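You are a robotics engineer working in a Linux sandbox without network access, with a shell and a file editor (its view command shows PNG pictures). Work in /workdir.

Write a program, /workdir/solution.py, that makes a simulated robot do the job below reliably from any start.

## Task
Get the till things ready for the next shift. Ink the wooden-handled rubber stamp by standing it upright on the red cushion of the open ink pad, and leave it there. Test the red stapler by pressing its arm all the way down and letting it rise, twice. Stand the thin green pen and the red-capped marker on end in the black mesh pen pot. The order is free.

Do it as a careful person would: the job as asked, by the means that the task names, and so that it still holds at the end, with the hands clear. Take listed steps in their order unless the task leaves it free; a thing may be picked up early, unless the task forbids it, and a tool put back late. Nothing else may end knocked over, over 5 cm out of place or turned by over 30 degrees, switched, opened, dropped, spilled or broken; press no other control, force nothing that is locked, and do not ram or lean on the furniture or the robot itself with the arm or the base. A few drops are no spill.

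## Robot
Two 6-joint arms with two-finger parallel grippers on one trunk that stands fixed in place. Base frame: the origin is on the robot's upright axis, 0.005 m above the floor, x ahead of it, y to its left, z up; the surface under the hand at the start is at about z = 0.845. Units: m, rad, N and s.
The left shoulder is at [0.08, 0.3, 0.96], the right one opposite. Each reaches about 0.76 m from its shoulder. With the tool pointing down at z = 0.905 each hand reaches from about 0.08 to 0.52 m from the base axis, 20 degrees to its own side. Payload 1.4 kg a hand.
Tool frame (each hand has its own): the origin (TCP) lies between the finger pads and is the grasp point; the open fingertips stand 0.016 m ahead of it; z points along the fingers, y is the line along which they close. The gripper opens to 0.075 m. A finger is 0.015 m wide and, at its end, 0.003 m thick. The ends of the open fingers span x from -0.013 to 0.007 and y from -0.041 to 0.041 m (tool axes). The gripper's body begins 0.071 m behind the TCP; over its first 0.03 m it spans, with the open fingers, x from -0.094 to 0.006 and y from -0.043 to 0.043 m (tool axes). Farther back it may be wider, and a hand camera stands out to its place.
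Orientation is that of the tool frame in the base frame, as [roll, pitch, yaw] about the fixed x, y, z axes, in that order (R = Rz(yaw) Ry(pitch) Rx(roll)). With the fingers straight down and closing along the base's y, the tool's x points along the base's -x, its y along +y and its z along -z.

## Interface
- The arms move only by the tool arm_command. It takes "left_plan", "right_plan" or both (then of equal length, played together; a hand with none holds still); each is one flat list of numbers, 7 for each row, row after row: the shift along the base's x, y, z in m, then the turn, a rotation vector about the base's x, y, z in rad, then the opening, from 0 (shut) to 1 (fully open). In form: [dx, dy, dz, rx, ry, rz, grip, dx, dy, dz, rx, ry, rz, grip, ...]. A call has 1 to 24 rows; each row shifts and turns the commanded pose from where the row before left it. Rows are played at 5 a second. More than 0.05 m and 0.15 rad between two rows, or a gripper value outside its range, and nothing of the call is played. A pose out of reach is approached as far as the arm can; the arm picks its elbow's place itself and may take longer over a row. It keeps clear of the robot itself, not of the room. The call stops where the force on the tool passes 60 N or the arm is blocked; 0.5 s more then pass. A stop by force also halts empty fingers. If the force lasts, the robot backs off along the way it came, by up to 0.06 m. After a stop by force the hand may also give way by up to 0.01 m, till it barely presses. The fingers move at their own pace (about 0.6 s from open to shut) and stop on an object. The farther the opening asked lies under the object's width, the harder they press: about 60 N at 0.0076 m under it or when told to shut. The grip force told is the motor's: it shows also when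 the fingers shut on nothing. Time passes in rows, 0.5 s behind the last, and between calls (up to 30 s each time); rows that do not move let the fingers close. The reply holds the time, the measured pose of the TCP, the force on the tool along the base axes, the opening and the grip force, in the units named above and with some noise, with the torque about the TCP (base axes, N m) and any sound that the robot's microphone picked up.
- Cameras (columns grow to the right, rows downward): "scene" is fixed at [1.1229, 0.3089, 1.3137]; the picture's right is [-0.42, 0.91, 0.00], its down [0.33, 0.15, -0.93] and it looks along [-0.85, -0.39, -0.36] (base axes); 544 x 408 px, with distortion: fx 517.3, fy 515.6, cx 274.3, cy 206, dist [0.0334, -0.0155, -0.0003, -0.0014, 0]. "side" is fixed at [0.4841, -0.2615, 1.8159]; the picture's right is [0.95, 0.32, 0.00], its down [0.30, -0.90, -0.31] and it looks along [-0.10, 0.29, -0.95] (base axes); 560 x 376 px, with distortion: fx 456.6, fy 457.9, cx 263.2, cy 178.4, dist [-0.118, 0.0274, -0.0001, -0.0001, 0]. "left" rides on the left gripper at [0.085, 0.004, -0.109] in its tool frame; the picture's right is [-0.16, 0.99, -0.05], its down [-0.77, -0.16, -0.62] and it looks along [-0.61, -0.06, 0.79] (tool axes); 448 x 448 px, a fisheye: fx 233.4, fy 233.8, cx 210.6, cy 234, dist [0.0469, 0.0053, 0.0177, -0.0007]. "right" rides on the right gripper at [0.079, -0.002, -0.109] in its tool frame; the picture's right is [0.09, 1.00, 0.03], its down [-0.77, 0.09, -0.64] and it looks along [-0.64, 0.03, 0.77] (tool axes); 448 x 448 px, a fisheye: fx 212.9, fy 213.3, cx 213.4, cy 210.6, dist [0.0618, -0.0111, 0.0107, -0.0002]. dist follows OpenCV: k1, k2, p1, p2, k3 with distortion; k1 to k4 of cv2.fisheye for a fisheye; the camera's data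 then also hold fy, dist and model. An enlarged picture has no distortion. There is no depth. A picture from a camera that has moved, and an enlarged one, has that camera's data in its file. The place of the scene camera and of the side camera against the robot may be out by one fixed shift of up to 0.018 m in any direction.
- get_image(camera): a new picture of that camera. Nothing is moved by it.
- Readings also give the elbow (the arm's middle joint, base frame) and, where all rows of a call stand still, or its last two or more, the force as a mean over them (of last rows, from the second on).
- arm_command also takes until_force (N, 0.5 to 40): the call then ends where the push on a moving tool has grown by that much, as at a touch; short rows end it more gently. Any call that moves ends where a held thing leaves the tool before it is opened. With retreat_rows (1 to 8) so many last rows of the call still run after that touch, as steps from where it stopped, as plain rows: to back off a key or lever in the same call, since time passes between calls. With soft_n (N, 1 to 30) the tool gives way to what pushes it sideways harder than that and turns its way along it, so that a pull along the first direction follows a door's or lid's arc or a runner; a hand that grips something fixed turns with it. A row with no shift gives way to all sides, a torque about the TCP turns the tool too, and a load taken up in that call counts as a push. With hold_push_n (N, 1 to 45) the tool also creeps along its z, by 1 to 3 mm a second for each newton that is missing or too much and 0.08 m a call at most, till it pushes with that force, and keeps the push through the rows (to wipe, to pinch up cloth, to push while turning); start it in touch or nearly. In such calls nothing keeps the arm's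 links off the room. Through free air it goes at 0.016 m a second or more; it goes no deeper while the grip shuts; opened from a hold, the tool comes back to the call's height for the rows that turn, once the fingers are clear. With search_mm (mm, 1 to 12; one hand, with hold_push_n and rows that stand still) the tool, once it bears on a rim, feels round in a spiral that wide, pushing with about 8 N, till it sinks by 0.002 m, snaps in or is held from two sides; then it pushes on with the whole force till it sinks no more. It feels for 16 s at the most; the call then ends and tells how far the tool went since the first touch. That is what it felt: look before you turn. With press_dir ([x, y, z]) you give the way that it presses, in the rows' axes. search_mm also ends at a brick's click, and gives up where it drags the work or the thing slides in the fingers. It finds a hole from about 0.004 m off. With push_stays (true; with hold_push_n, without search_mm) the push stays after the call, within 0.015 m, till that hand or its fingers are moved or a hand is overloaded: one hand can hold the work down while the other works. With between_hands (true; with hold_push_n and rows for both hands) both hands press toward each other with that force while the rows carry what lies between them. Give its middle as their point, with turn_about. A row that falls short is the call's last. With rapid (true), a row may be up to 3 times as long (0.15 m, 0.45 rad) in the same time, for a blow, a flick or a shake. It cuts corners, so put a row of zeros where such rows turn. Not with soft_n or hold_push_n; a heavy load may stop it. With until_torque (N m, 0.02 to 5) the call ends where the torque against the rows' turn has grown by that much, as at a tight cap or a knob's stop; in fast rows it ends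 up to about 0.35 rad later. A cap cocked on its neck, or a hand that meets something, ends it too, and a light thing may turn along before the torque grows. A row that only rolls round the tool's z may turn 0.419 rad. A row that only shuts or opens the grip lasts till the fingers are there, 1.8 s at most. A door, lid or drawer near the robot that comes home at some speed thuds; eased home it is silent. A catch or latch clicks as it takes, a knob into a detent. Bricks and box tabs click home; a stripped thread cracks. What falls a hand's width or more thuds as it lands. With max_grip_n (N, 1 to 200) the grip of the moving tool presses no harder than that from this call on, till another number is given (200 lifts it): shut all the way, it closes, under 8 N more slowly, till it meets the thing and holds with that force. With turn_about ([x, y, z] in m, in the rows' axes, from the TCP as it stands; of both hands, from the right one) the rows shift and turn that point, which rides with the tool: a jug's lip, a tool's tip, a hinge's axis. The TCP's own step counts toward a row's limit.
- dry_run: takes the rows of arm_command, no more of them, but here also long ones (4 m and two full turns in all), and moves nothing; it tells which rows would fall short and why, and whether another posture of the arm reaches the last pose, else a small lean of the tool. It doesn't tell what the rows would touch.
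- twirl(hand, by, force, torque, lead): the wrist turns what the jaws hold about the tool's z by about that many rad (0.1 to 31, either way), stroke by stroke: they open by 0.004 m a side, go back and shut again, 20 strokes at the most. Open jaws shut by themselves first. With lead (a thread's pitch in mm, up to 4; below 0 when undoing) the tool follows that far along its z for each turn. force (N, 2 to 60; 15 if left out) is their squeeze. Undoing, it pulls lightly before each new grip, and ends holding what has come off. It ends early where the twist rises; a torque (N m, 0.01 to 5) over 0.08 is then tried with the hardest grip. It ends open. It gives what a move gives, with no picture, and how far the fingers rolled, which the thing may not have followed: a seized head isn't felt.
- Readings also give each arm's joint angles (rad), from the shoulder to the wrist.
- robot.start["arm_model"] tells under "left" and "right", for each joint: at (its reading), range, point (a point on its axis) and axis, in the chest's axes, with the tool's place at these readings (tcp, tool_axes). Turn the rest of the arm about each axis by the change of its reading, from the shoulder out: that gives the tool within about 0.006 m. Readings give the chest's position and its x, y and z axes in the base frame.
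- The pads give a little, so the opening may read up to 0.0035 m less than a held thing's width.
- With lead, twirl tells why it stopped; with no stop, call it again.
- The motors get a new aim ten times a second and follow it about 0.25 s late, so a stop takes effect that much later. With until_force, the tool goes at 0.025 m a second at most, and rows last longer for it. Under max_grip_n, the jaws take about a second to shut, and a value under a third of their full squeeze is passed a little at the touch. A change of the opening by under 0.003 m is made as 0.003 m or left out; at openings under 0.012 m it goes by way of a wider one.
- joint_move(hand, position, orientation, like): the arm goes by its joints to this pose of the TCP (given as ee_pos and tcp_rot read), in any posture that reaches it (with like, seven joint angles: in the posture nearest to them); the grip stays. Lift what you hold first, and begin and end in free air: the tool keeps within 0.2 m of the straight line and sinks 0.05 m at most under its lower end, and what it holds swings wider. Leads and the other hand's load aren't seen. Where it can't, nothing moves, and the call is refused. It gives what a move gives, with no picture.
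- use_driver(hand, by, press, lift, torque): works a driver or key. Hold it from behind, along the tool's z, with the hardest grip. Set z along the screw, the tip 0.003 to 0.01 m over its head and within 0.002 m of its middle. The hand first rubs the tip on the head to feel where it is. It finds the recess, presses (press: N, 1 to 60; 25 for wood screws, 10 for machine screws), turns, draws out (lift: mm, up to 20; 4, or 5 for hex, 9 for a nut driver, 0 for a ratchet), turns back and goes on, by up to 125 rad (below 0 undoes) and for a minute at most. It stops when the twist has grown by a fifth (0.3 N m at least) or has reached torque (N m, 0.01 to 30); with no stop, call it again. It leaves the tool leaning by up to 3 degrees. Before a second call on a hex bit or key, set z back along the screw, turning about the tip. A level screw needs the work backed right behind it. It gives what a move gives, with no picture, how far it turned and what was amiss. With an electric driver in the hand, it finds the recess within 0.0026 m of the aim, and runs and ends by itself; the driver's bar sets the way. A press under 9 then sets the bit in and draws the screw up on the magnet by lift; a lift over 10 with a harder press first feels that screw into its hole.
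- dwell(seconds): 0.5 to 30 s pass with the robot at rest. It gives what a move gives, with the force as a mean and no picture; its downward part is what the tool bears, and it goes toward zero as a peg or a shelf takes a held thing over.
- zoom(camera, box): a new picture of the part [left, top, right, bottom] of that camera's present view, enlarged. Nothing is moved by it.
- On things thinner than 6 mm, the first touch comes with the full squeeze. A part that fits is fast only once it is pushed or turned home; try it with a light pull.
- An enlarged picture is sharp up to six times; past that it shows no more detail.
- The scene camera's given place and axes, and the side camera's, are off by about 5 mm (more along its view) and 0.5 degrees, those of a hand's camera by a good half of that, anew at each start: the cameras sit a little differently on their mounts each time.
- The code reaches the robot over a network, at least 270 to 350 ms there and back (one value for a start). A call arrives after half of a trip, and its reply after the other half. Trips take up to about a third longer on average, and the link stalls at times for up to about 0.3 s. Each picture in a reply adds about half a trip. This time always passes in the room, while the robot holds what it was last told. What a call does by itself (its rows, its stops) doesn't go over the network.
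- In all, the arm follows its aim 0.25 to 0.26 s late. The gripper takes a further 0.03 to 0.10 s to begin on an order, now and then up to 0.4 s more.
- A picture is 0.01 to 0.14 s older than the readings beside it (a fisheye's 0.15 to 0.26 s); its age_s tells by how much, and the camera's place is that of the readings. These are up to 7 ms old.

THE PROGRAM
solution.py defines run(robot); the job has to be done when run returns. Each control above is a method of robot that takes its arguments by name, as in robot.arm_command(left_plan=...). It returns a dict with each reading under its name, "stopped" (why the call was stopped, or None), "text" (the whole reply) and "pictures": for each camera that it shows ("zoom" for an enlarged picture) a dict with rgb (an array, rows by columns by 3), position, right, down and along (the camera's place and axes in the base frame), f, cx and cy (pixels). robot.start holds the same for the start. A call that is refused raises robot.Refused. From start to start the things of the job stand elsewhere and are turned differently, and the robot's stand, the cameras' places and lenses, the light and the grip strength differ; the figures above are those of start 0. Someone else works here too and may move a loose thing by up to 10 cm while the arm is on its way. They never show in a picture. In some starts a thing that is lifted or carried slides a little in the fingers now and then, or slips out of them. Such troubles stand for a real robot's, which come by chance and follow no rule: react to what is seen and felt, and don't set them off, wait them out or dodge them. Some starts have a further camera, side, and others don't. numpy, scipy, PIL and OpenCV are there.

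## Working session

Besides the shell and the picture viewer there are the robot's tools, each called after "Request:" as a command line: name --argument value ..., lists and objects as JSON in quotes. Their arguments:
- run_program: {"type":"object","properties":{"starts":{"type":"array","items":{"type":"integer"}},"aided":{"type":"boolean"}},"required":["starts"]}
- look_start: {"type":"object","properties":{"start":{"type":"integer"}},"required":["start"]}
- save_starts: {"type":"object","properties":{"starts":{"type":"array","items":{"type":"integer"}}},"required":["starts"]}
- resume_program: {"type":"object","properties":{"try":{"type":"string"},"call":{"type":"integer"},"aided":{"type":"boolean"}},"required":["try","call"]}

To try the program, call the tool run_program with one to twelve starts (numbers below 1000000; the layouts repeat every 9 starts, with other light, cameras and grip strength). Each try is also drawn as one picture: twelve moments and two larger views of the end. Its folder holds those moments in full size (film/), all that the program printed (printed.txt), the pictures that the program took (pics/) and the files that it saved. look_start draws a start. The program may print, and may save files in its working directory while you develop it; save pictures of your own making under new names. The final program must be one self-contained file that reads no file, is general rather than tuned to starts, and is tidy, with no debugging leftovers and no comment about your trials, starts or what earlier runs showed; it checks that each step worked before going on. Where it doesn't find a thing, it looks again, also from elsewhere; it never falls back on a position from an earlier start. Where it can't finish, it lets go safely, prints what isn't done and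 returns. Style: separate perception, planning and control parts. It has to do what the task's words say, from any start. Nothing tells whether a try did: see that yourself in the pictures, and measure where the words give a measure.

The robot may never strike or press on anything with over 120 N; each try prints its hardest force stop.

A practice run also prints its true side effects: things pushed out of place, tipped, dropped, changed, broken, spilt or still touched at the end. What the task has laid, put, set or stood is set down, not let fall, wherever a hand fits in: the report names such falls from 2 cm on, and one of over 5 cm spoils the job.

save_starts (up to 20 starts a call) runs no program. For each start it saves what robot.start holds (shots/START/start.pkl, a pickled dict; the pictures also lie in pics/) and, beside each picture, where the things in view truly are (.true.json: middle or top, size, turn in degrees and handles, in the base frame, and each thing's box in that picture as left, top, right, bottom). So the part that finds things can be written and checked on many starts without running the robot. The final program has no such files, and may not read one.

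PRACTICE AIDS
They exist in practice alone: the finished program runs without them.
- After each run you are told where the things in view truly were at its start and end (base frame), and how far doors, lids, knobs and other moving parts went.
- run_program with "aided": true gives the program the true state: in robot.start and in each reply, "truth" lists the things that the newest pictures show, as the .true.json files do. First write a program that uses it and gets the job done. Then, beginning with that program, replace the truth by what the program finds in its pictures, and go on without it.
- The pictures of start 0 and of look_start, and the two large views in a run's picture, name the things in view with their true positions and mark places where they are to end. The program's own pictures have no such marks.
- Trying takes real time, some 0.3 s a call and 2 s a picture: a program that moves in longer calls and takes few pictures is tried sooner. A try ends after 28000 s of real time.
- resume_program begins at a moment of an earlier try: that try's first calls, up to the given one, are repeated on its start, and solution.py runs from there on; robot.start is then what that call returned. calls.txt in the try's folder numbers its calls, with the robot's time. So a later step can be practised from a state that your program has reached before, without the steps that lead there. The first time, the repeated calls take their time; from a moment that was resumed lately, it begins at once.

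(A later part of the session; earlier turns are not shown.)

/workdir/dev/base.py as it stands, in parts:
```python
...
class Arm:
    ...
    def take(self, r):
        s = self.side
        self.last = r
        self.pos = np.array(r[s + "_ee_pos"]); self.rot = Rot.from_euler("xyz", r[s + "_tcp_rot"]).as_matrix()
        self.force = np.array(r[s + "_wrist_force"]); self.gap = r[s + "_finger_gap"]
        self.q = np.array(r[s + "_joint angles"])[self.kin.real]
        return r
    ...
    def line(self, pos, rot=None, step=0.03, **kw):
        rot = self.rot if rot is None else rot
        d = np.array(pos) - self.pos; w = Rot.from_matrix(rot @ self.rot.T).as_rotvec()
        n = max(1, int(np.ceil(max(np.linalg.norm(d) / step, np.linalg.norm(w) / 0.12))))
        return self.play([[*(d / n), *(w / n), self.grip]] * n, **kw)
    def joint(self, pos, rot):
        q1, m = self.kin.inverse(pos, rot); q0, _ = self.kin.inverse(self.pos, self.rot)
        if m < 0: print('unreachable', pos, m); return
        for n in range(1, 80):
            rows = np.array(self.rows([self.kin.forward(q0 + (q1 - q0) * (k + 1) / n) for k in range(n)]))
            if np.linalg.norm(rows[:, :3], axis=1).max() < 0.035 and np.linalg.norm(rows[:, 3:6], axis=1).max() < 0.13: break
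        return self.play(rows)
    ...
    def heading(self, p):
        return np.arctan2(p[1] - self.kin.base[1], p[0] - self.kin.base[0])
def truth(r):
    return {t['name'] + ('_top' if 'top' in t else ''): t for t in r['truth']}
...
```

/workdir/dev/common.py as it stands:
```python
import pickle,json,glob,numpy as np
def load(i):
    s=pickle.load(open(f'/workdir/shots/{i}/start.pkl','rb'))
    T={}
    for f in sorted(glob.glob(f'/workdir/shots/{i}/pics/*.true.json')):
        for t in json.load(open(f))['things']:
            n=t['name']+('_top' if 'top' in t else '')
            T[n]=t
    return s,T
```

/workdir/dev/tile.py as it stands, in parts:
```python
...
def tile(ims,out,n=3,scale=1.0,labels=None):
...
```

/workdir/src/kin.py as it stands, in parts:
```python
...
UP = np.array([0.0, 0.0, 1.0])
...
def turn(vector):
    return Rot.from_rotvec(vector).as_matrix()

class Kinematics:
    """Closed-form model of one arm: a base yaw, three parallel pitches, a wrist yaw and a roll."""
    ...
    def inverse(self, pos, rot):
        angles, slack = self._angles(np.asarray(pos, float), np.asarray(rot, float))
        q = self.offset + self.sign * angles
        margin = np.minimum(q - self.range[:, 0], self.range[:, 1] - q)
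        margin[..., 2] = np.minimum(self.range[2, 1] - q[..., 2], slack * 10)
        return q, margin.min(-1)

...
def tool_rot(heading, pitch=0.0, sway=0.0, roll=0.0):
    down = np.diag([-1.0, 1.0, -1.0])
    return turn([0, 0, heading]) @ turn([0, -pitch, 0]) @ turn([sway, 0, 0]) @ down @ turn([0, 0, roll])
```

View /workdir/dev/v/a.png

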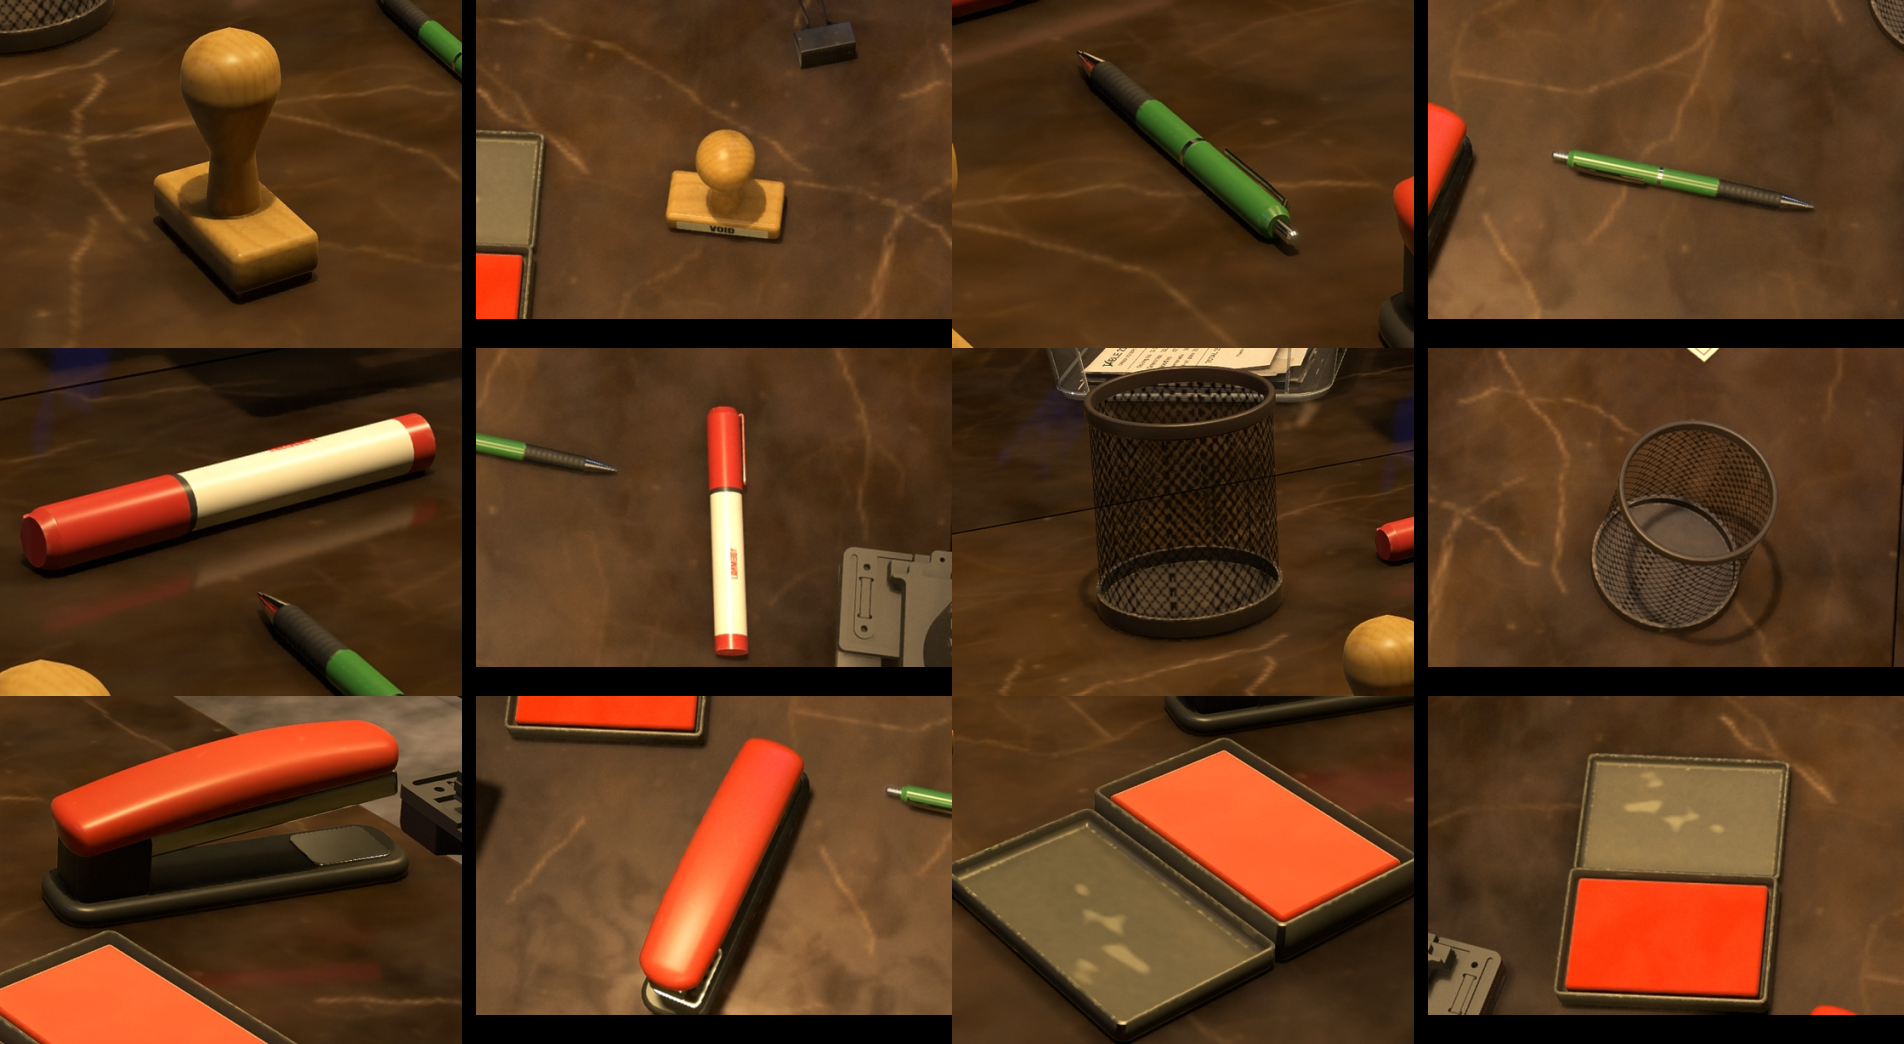

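View /workdir/dev/v/b.png

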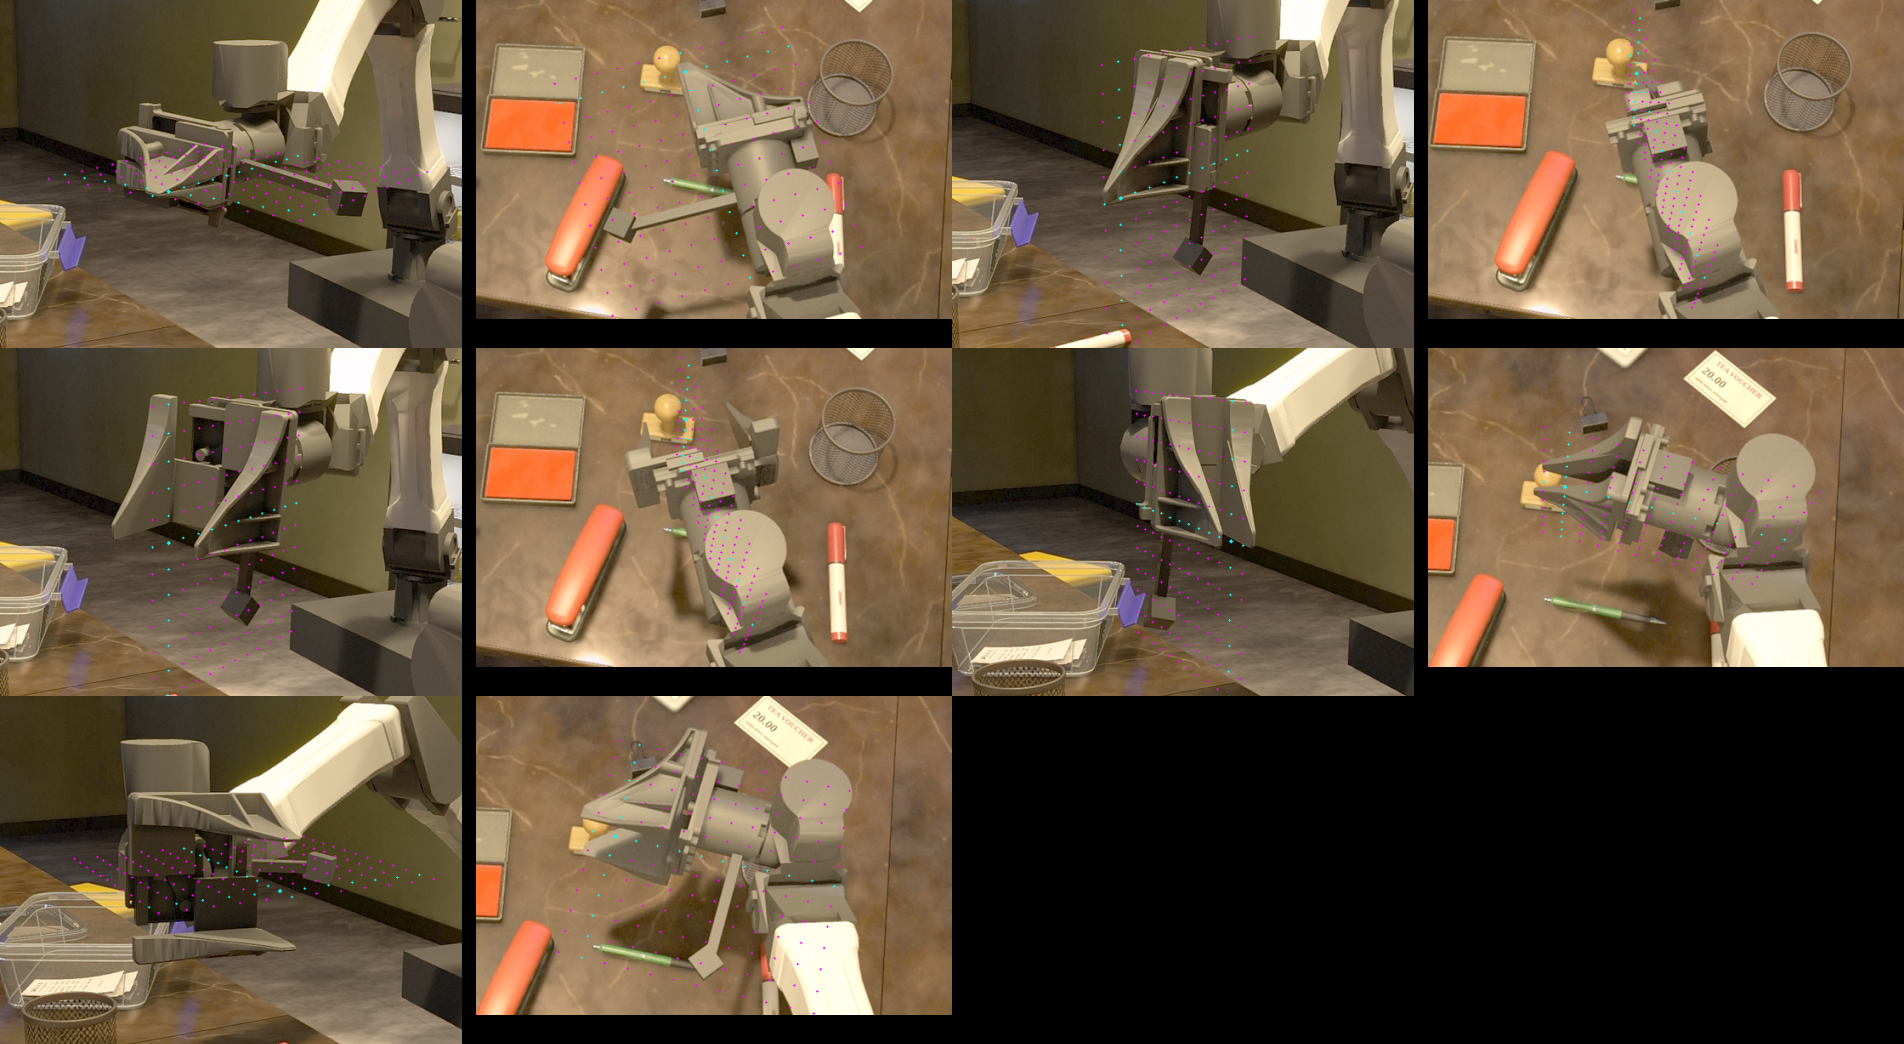

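```bash
cd /workdir; cat > /tmp/a.py <<'E'
import sys; sys.path[:0]=['/workdir/dev','/workdir/src']
from common import *; from kin import *
import itertools
np.set_printoptions(precision=3,suppress=True,linewidth=200)
D=np.radians
cams=[]
for i in range(40):
    s,T=load(i)
    for side in ['left','right']:
        R=Rot.from_euler('xyz',s[side+'_tcp_rot']).as_matrix(); p=s['pictures'][side]
        cams.append([*(R.T@(p['position']-s[side+'_ee_pos'])),*(R.T@p['along']),p['f'],p['rgb'].shape[0],p['model']=='fisheye'])
cams=np.array(cams); print(cams.min(0),cams.max(0))
sc=np.array([[*load(i)[0]['pictures']['scene']['position'],load(i)[0]['pictures']['scene']['f']] for i in range(40)]); print(sc.min(0),sc.max(0))
S=np.array([[0.09,0,-0.12,0.018],[-0.08,0.02,-0.055,0.012],[-0.08,-0.02,-0.055,0.012],[-0.078,0.028,-0.085,0.02],[-0.078,-0.028,-0.085,0.02],[-0.012,0.028,-0.085,0.02],[-0.012,-0.028,-0.085,0.02],[-0.035,0,-0.028,0.01],[-0.06,0,-0.05,0.012]])
for i in range(9):
    s,T=load(i); K=Kinematics(s,'right'); pot=T['pen pot']; z0=pot['foot_top_z'][0]; H=pot['size'][2]
    for n in ['marker pen','pen']:
        t=T[n]; L=t['size'][0]; r=t['size'][2]/2; c=np.array(t['centre']); res=[]
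        for e,f,al,be in itertools.product([1,-1],[1,-1],range(-30,36,5),[0,-8,8,-15,15]):
            u=e*np.array([np.cos(D(t['yaw'])),np.sin(D(t['yaw'])),0]); l=L-0.024
            R=turn(u*D(be))@np.stack([f*u,np.cross(-UP,f*u),-UP],1)@turn([0,D(al),0])
            G=c-u*(l-L/2); ct=np.array([0,0,0.015-r]); p=G-R@ct
            m=K.inverse([p,p+[0,0,0.02]],np.array([R,R]))[1].min()
            if m<0.05 or ((p+S[:,:3]@R.T)[:,2]-S[:,3]).min()<z0+0.008: continue
            best=None
            for lean in [0,5,10,15,20,25]:
                az=D(np.arange(0,360,15)); ph=D(np.arange(0,360,10))
                R0=turn(np.cross(u,-UP)*np.pi/2)@R
                A=turn(np.stack([np.cos(az),np.sin(az),0*az],1)*D(lean)); B=turn(ph[:,None]*UP)
                Rp=(A[:,None]@B[None]@R0).reshape(-1,3,3); d=Rp@(R.T@u)
                mid=np.array([*pot['centre'][:2],z0+0.05]); bot=mid+d*(0.045/-d[:,2:]); P=bot-d*l-Rp@ct
                mm=np.minimum(K.inverse(P,Rp)[1],K.inverse(P+[0,0,0.11],Rp)[1])
                W=P[:,None]+np.einsum('nij,kj->nki',Rp,S[:,:3])
                dp=np.hypot(np.maximum(np.linalg.norm(W[...,:2]-mid[:2],axis=-1)-0.04,0),np.maximum(W[...,2]-z0-H,0))
                cl=(np.minimum(W[...,2]-z0,dp)-S[:,3]).min(1)
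                ok=(mm>0.08)&(cl>0.018)
                if ok.any(): best=(lean,cl[ok].max()); break
            if best: res.append((best[0]+abs(be),best[0],be,al,e,f,round(best[1],3)))
        res.sort(key=lambda r:(r[0],-r[-1])); print(i,n,[tuple(float(x) for x in r[1:]) for r in res[:2]],[tuple(float(x) for x in r[1:]) for r in res if r[2]==0][:1])
E
python3 /tmp/a.py
```

```text
[  0.077  -0.014  -0.113  -0.678  -0.134   0.735 204.1   448.      1.   ] [  0.09    0.013  -0.105  -0.53    0.12    0.84  242.6   448.      1.   ]
[  0.779  -0.946   1.176 457.   ] [  1.409   0.702   1.528 575.2  ]
0 marker pen [(0.0, -8.0, 10.0, -1.0, 1.0, 0.03), (0.0, -8.0, 5.0, -1.0, 1.0, 0.018)] [(10.0, 0.0, 0.0, -1.0, 1.0, 0.029)]
0 pen [(0.0, 0.0, 30.0, -1.0, 1.0, 0.064), (0.0, 0.0, 25.0, -1.0, 1.0, 0.063)] [(0.0, 0.0, 30.0, -1.0, 1.0, 0.064)]
1 marker pen [(15.0, 0.0, -10.0, -1.0, 1.0, 0.02), (15.0, 8.0, -10.0, -1.0, 1.0, 0.02)] [(15.0, 0.0, -10.0, -1.0, 1.0, 0.02)]
1 pen [(0.0, 0.0, 25.0, -1.0, 1.0, 0.065), (0.0, 0.0, 20.0, -1.0, 1.0, 0.063)] [(0.0, 0.0, 25.0, -1.0, 1.0, 0.065)]
2 marker pen [(25.0, 0.0, -15.0, -1.0, 1.0, 0.019), (25.0, -8.0, -15.0, -1.0, 1.0, 0.019)] [(25.0, 0.0, -15.0, -1.0, 1.0, 0.019)]
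2 pen [(0.0, 0.0, 30.0, -1.0, 1.0, 0.063), (0.0, 0.0, 25.0, -1.0, 1.0, 0.062)] [(0.0, 0.0, 30.0, -1.0, 1.0, 0.063)]
3 marker pen [(20.0, -15.0, -10.0, -1.0, 1.0, 0.018)] []
3 pen [(0.0, 0.0, 30.0, -1.0, 1.0, 0.063), (0.0, 0.0, 25.0, -1.0, 1.0, 0.061)] [(0.0, 0.0, 30.0, -1.0, 1.0, 0.063)]
4 marker pen [(0.0, 0.0, 5.0, -1.0, 1.0, 0.023), (5.0, 0.0, 0.0, -1.0, 1.0, 0.023)] [(0.0, 0.0, 5.0, -1.0, 1.0, 0.023)]
4 pen [(0.0, 0.0, 30.0, -1.0, 1.0, 0.065), (0.0, 0.0, 25.0, -1.0, 1.0, 0.064)] [(0.0, 0.0, 30.0, -1.0, 1.0, 0.065)]
5 marker pen [(0.0, 0.0, 5.0, -1.0, 1.0, 0.023), (5.0, 0.0, 0.0, -1.0, 1.0, 0.023)] [(0.0, 0.0, 5.0, -1.0, 1.0, 0.023)]
5 pen [(0.0, 0.0, 0.0, 1.0, 1.0, 0.019), (5.0, 0.0, -5.0, 1.0, 1.0, 0.019)] [(0.0, 0.0, 0.0, 1.0, 1.0, 0.019)]
6 marker pen [(25.0, 0.0, -15.0, -1.0, 1.0, 0.024), (25.0, -8.0, -15.0, -1.0, 1.0, 0.024)] [(25.0, 0.0, -15.0, -1.0, 1.0, 0.024)]
6 pen [(25.0, 8.0, -20.0, 1.0, 1.0, 0.021), (20.0, 15.0, -15.0, 1.0, 1.0, 0.025)] []
7 marker pen [(25.0, -8.0, -15.0, -1.0, 1.0, 0.019), (25.0, -15.0, -15.0, -1.0, 1.0, 0.019)] []
7 pen [(0.0, 0.0, 30.0, -1.0, 1.0, 0.063), (0.0, 0.0, 25.0, -1.0, 1.0, 0.062)] [(0.0, 0.0, 30.0, -1.0, 1.0, 0.063)]
8 marker pen [(5.0, 0.0, 0.0, -1.0, 1.0, 0.024), (10.0, 0.0, -5.0, -1.0, 1.0, 0.023)] [(5.0, 0.0, 0.0, -1.0, 1.0, 0.024)]
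8 pen [(10.0, 0.0, -10.0, 1.0, 1.0, 0.019), (5.0, 8.0, -5.0, 1.0, 1.0, 0.021)] [(10.0, 0.0, -10.0, 1.0, 1.0, 0.019)]
```

```bash
cd /workdir; cat > dev/e2.py <<'E'
def proj(pic,P):
    d=np.array(P)-pic['position']; z=d@pic['along']
    return pic['cx']+pic['f']*(d@pic['right'])/z, pic['cy']+pic['f']*(d@pic['down'])/z, pic['f']/z
def zoom(robot,cam,P,size):
    pic=robot.start['pictures'][cam]; u,v,k=proj(pic,P); H,W=pic['rgb'].shape[:2]; h=min(size*k/2,H/2); w=h*W/H
    u=np.clip(u,w,W-w); v=np.clip(v,h,H-h)
    return robot.zoom(camera=cam,box=[int(u-w),int(v-h),int(u+w),int(v+h)])['pictures']['zoom']
def run(robot):
    R=Arm(robot,'right'); L=Arm(robot,'left'); T=truth(robot.start); log=[]
    z0=T['pen pot']['foot_top_z'][0]
    def rec(tag,cam,pic,T):
        log.append(dict(tag=tag,cam=cam,pic=pic,T=dict(T),arms={a.side:(a.pos,a.rot,a.q,a.gap) for a in (L,R)}))
    def snap(a,tag):
        a.take(robot.dwell(seconds=0.5))
        r=robot.get_image(camera=a.side); T.update(truth(r)); rec(tag,a.side,r['pictures'][a.side],T)
    def reach(a,p,pitch,sway=0,roll=0):
        for d in range(pitch,100,2):
            rot=tool_rot(a.heading(p),D(d),D(sway),D(roll))
            if a.kin.inverse(p,rot)[1]>0.08: return a.joint(p,rot)
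        print('no reach',p)
    for a,s in ((L,1),(R,-1)):
        a.line(a.pos+[0,0,0.1]); reach(a,np.array([0.33,0.3*s,1.12]),40)
    for n in ['rubber stamp','pen','marker pen','pen pot','stapler','ink pad']:
        rec(n,'scene',zoom(robot,'scene',T[n]['centre'],0.17),T)
    rec('all','side',zoom(robot,'side',T['marker pen']['centre']+np.array([0.06,0.04,0]),0.33),T)
    rec('all','side',zoom(robot,'side',T['stapler']['centre']+np.array([0.08,0.04,0]),0.33),T)
    C=lambda n:np.array(T[n]['centre'])
    for a,s in ((L,1),(R,-1)):
        reach(a,np.array([0.55,0.08*s,1.14]),62); snap(a,'survey')
        reach(a,np.array([0.60,0.03*s,1.10]),72,0,15*s); snap(a,'survey2')
        reach(a,np.array([0.50,0.06*s,1.06]),45,0,-40*s); snap(a,'survey3')
        reach(a,np.array([0.50,0.06*s,1.06]),45,0,40*s); snap(a,'survey4')
        if a is L:
            reach(a,C('rubber stamp')+[-0.02,0.01,0.085],50); snap(a,'stamp')
            reach(a,np.array(T['ink pad_top']['top'])+[0,0,0.1],55); snap(a,'pad')
            reach(a,np.array([0.45,0.15,1.03]),30)
            reach(a,np.array(T['stapler arm']['handles'][0])+[0,0,0.06],10); snap(a,'stapler')
        else:
            reach(a,C('pen pot')+[0,0,0.18],70); snap(a,'pot')
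            reach(a,np.array([0.45,-0.15,1.03]),30)
            reach(a,C('marker pen')+[0,0,0.06],5); snap(a,'marker')
            reach(a,C('pen')+[0,-0.04,0.09],10,0,90); snap(a,'pen')
            reach(a,C('pen')+[0,-0.04,0.09],10,0,-50); snap(a,'pen2')
        reach(a,np.array([0.45,0.15*s,1.05]),30); snap(a,'back')
        reach(a,np.array([0.55,0.08*s,1.14]),62); snap(a,'survey')
        reach(a,np.array([0.33,0.3*s,1.12]),40)
    pickle.dump((robot.start,log),open('log.pkl','wb'))
E
cat src/kin.py dev/base.py dev/e2.py > solution.py
```

```text
(no output)
```

Request:
run_program --starts '[3,4,7,12]' --aided true

```text
start 3: the program ran to its end; ended at 103 s after 73 calls; force stops 0; side effects: none; picture: runs/005_start3/film.png
truly, at the start (base frame, m): rubber stamp middle [0.643, 0.101, 0.88], turned -75.0 degrees; ink pad top [0.608, 0.235, 0.855], turned -106.0 degrees; pen middle [0.517, -0.031, 0.846], turned -89.0 degrees; pen pot middle [0.662, -0.148, 0.888], turned -101.0 degrees; stapler arm middle [0.484, 0.075, 0.885], turned to -0.0 degrees (shut 0.0, open 9.0); marker pen middle [0.527, -0.142, 0.85], turned -17.0 degrees; stapled receipt bundle middle [0.506, -0.436, 0.857], turned -73.0 degrees; clear plastic box middle [0.529, -0.499, 0.882], turned -70.0 degrees; front blue clip middle [0.424, -0.538, 0.896], turned to 160.0 degrees (shut 0.0, open 160.0); ink pad middle [0.643, 0.225, 0.849], turned -106.0 degrees; stapler middle [0.483, 0.074, 0.859], turned 18.0 degrees; back blue clip middle [0.634, -0.461, 0.896], turned to 160.0 degrees (shut 0.0, open 160.0); binder clip middle [0.761, 0.059, 0.849], turned -61.0 degrees
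truly, at the end (base frame, m): rubber stamp middle [0.643, 0.101, 0.88], turned -75.0 degrees; ink pad top [0.608, 0.235, 0.855], turned -106.0 degrees; pen middle [0.517, -0.031, 0.846], turned -89.0 degrees; pen pot middle [0.662, -0.148, 0.888], turned -101.0 degrees; stapler arm middle [0.484, 0.075, 0.885], turned to -0.0 degrees (shut 0.0, open 9.0); marker pen middle [0.527, -0.142, 0.85], turned -17.0 degrees; front blue clip middle [0.424, -0.538, 0.896], turned to 160.0 degrees (shut 0.0, open 160.0); stapled receipt bundle middle [0.506, -0.436, 0.857], turned -73.0 degrees; clear plastic box middle [0.529, -0.499, 0.882], turned -70.0 degrees; stapler middle [0.483, 0.074, 0.859], turned 18.0 degrees; back blue clip middle [0.634, -0.461, 0.896], turned to 160.0 degrees (shut 0.0, open 160.0); ink pad middle [0.643, 0.225, 0.849], turned -106.0 degrees
truly, parts that move: stapler arm turns from 0 (shut) to 9 (open) degrees: -0 at the start, -0 to -0 on the way, -0 at the end; front blue clip turns from 0 (shut) to 160 (open) degrees: 160 at the start, 160 to 160 on the way, 160 at the end; back blue clip turns from 0 (shut) to 160 (open) degrees: 160 at the start, 160 to 160 on the way, 160 at the end; printer feed button slides from 0 (shut) to 3 (open) mm: -0 at the start, -0 to -0 on the way, -0 at the end

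start 4: the program ran to its end; ended at 103 s after 73 calls; force stops 0; side effects: none; picture: runs/005_start4/film.png
truly, at the start (base frame, m): rubber stamp middle [0.594, -0.117, 0.889], turned -110.0 degrees; ink pad top [0.529, 0.058, 0.864], turned -81.0 degrees; pen middle [0.445, -0.161, 0.855], turned -85.0 degrees; pen pot middle [0.595, -0.313, 0.9], turned -86.0 degrees; stapler arm middle [0.463, -0.038, 0.888], turned to -0.0 degrees (shut 0.0, open 9.0); marker pen middle [0.424, -0.303, 0.859], turned 5.0 degrees; stapler middle [0.461, -0.038, 0.865], turned -22.0 degrees; ink pad middle [0.565, 0.063, 0.858], turned -81.0 degrees; stapled receipt bundle middle [0.443, -0.6, 0.865], turned -129.0 degrees; front blue clip middle [0.312, -0.589, 0.905], turned to 160.0 degrees (shut 0.0, open 160.0); clear plastic box middle [0.403, -0.654, 0.891], turned -126.0 degrees; voucher card middle [0.734, -0.197, 0.85], turned -109.0 degrees; back blue clip middle [0.494, -0.719, 0.905], turned to 160.0 degrees (shut 0.0, open 160.0); place mat middle [0.804, 0.44, 0.851], its own corners [[0.67, 0.681, 0.852], [0.637, 0.24, 0.852], [0.932, 0.206, 0.852], [0.965, 0.647, 0.854]], 100% lying open; binder clip middle [0.804, -0.113, 0.858], turned -110.0 degrees
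truly, at the end (base frame, m): rubber stamp middle [0.594, -0.117, 0.889], turned -110.0 degrees; ink pad top [0.529, 0.058, 0.864], turned -81.0 degrees; pen middle [0.445, -0.161, 0.855], turned -85.0 degrees; pen pot middle [0.595, -0.313, 0.9], turned -86.0 degrees; stapler arm middle [0.463, -0.038, 0.888], turned to -0.0 degrees (shut 0.0, open 9.0); marker pen middle [0.424, -0.303, 0.859], turned 5.0 degrees; front blue clip middle [0.312, -0.589, 0.905], turned to 160.0 degrees (shut 0.0, open 160.0); stapler middle [0.461, -0.038, 0.865], turned -22.0 degrees; stapled receipt bundle middle [0.443, -0.6, 0.865], turned -129.0 degrees; ink pad middle [0.565, 0.063, 0.858], turned -81.0 degrees; clear plastic box middle [0.403, -0.654, 0.891], turned -126.0 degrees
truly, parts that move: stapler arm turns from 0 (shut) to 9 (open) degrees: -0 at the start, -0 to -0 on the way, -0 at the end; front blue clip turns from 0 (shut) to 160 (open) degrees: 160 at the start, 160 to 160 on the way, 160 at the end; back blue clip turns from 0 (shut) to 160 (open) degrees: 160 at the start, 160 to 160 on the way, 160 at the end; printer feed button slides from 0 (shut) to 3 (open) mm: -0 at the start, -0 to -0 on the way, -0 at the end

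start 7: the program ran to its end; ended at 102 s after 73 calls; force stops 0; side effects: none; picture: runs/005_start7/film.png
truly, at the start (base frame, m): rubber stamp middle [0.665, 0.028, 0.899], turned -105.0 degrees; ink pad top [0.569, 0.185, 0.874], turned -72.0 degrees; pen middle [0.519, -0.059, 0.865], turned -92.0 degrees; pen pot middle [0.665, -0.194, 0.908], turned -81.0 degrees; stapler arm middle [0.473, 0.056, 0.9], turned to -0.0 degrees (shut 0.0, open 9.0); marker pen middle [0.526, -0.182, 0.869], turned -5.0 degrees; ink pad middle [0.604, 0.196, 0.868], turned -72.0 degrees; front blue clip middle [0.524, -0.507, 0.915], turned to 160.0 degrees (shut 0.0, open 160.0); stapler middle [0.472, 0.055, 0.875], turned 62.0 degrees; stapled receipt bundle middle [0.652, -0.479, 0.875], turned -112.0 degrees; clear plastic box middle [0.629, -0.543, 0.901], turned -109.0 degrees; back blue clip middle [0.735, -0.579, 0.915], turned to 160.0 degrees (shut 0.0, open 160.0)
truly, at the end (base frame, m): rubber stamp middle [0.665, 0.028, 0.899], turned -105.0 degrees; ink pad top [0.569, 0.185, 0.874], turned -72.0 degrees; pen middle [0.519, -0.059, 0.865], turned -92.0 degrees; pen pot middle [0.665, -0.194, 0.908], turned -81.0 degrees; stapler arm middle [0.473, 0.056, 0.9], turned to -0.0 degrees (shut 0.0, open 9.0); marker pen middle [0.502, -0.232, 0.87], turned -14.0 degrees; front blue clip middle [0.524, -0.507, 0.915], turned to 160.0 degrees (shut 0.0, open 160.0); stapler middle [0.472, 0.055, 0.875], turned 62.0 degrees; ink pad middle [0.604, 0.196, 0.868], turned -72.0 degrees; stapled receipt bundle middle [0.652, -0.479, 0.875], turned -112.0 degrees
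truly, parts that move: stapler arm turns from 0 (shut) to 9 (open) degrees: -0 at the start, -0 to -0 on the way, -0 at the end; front blue clip turns from 0 (shut) to 160 (open) degrees: 160 at the start, 160 to 160 on the way, 160 at the end; back blue clip turns from 0 (shut) to 160 (open) degrees: 160 at the start, 160 to 160 on the way, 160 at the end; printer feed button slides from 0 (shut) to 3 (open) mm: -0 at the start, -0 to -0 on the way, -0 at the end

start 12: the program ran to its end; ended at 106 s after 73 calls; force stops 0; side effects: none; picture: runs/005_start12/film.png
truly, at the start (base frame, m): rubber stamp middle [0.643, 0.101, 0.88], turned -75.0 degrees; ink pad top [0.608, 0.235, 0.855], turned -106.0 degrees; pen middle [0.517, -0.031, 0.846], turned -89.0 degrees; pen pot middle [0.662, -0.148, 0.888], turned -101.0 degrees; stapler arm middle [0.484, 0.075, 0.885], turned to -0.0 degrees (shut 0.0, open 9.0); marker pen middle [0.527, -0.142, 0.85], turned -17.0 degrees; stapled receipt bundle middle [0.506, -0.436, 0.857], turned -73.0 degrees; clear plastic box middle [0.529, -0.499, 0.882], turned -70.0 degrees; front blue clip middle [0.424, -0.538, 0.896], turned to 160.0 degrees (shut 0.0, open 160.0); ink pad middle [0.643, 0.225, 0.849], turned -106.0 degrees; stapler middle [0.483, 0.074, 0.859], turned 18.0 degrees; back blue clip middle [0.634, -0.461, 0.896], turned to 160.0 degrees (shut 0.0, open 160.0); binder clip middle [0.761, 0.059, 0.849], turned -61.0 degrees
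truly, at the end (base frame, m): rubber stamp middle [0.643, 0.101, 0.88], turned -75.0 degrees; ink pad top [0.608, 0.235, 0.855], turned -106.0 degrees; pen middle [0.517, -0.031, 0.846], turned -89.0 degrees; pen pot middle [0.662, -0.148, 0.888], turned -101.0 degrees; stapler arm middle [0.484, 0.075, 0.885], turned to -0.0 degrees (shut 0.0, open 9.0); marker pen middle [0.48, -0.107, 0.85], turned -17.0 degrees; front blue clip middle [0.424, -0.538, 0.896], turned to 160.0 degrees (shut 0.0, open 160.0); stapled receipt bundle middle [0.506, -0.436, 0.857], turned -73.0 degrees; clear plastic box middle [0.529, -0.499, 0.882], turned -70.0 degrees; stapler middle [0.483, 0.074, 0.859], turned 18.0 degrees; back blue clip middle [0.634, -0.461, 0.896], turned to 160.0 degrees (shut 0.0, open 160.0); ink pad middle [0.643, 0.225, 0.849], turned -106.0 degrees
truly, parts that move: stapler arm turns from 0 (shut) to 9 (open) degrees: -0 at the start, -0 to -0 on the way, -0 at the end; front blue clip turns from 0 (shut) to 160 (open) degrees: 160 at the start, 160 to 160 on the way, 160 at the end; back blue clip turns from 0 (shut) to 160 (open) degrees: 160 at the start, 160 to 160 on the way, 160 at the end; printer feed button slides from 0 (shut) to 3 (open) mm: -0 at the start, -0 to -0 on the way, -0 at the end
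```

```bash
cd /workdir; ls runs; df -h . | tail -1
```

```text
003_start0
004_start11
005_start12
005_start3
005_start4
005_start7
/dev/vda        252G  1.7G   80G   3% /
```

```bash
cd /workdir; cat > /tmp/a.py <<'E'
import sys; sys.path[:0]=['/workdir/dev','/workdir/src']
import pickle,cv2; from tile import *; from kin import *
ims=[];lab=[]
for st,tags in [(12,['survey','stamp','pad','stapler','pot','marker','pen']),(7,['survey','stamp'])]:
    S,log=pickle.load(open(f'runs/005_start{st}/log.pkl','rb')); seen=set()
    for l in log:
        if l['cam'] in('left','right') and l['tag'] in tags and (l['cam'],l['tag']) not in seen:
            seen.add((l['cam'],l['tag'])); ims.append(l['pic']['rgb']); lab.append(f"{st} {l['cam']} {l['tag']}")
tile(ims,'dev/v/a.png',4,1,lab)
E
python3 /tmp/a.py
```

```text
(no output)
```

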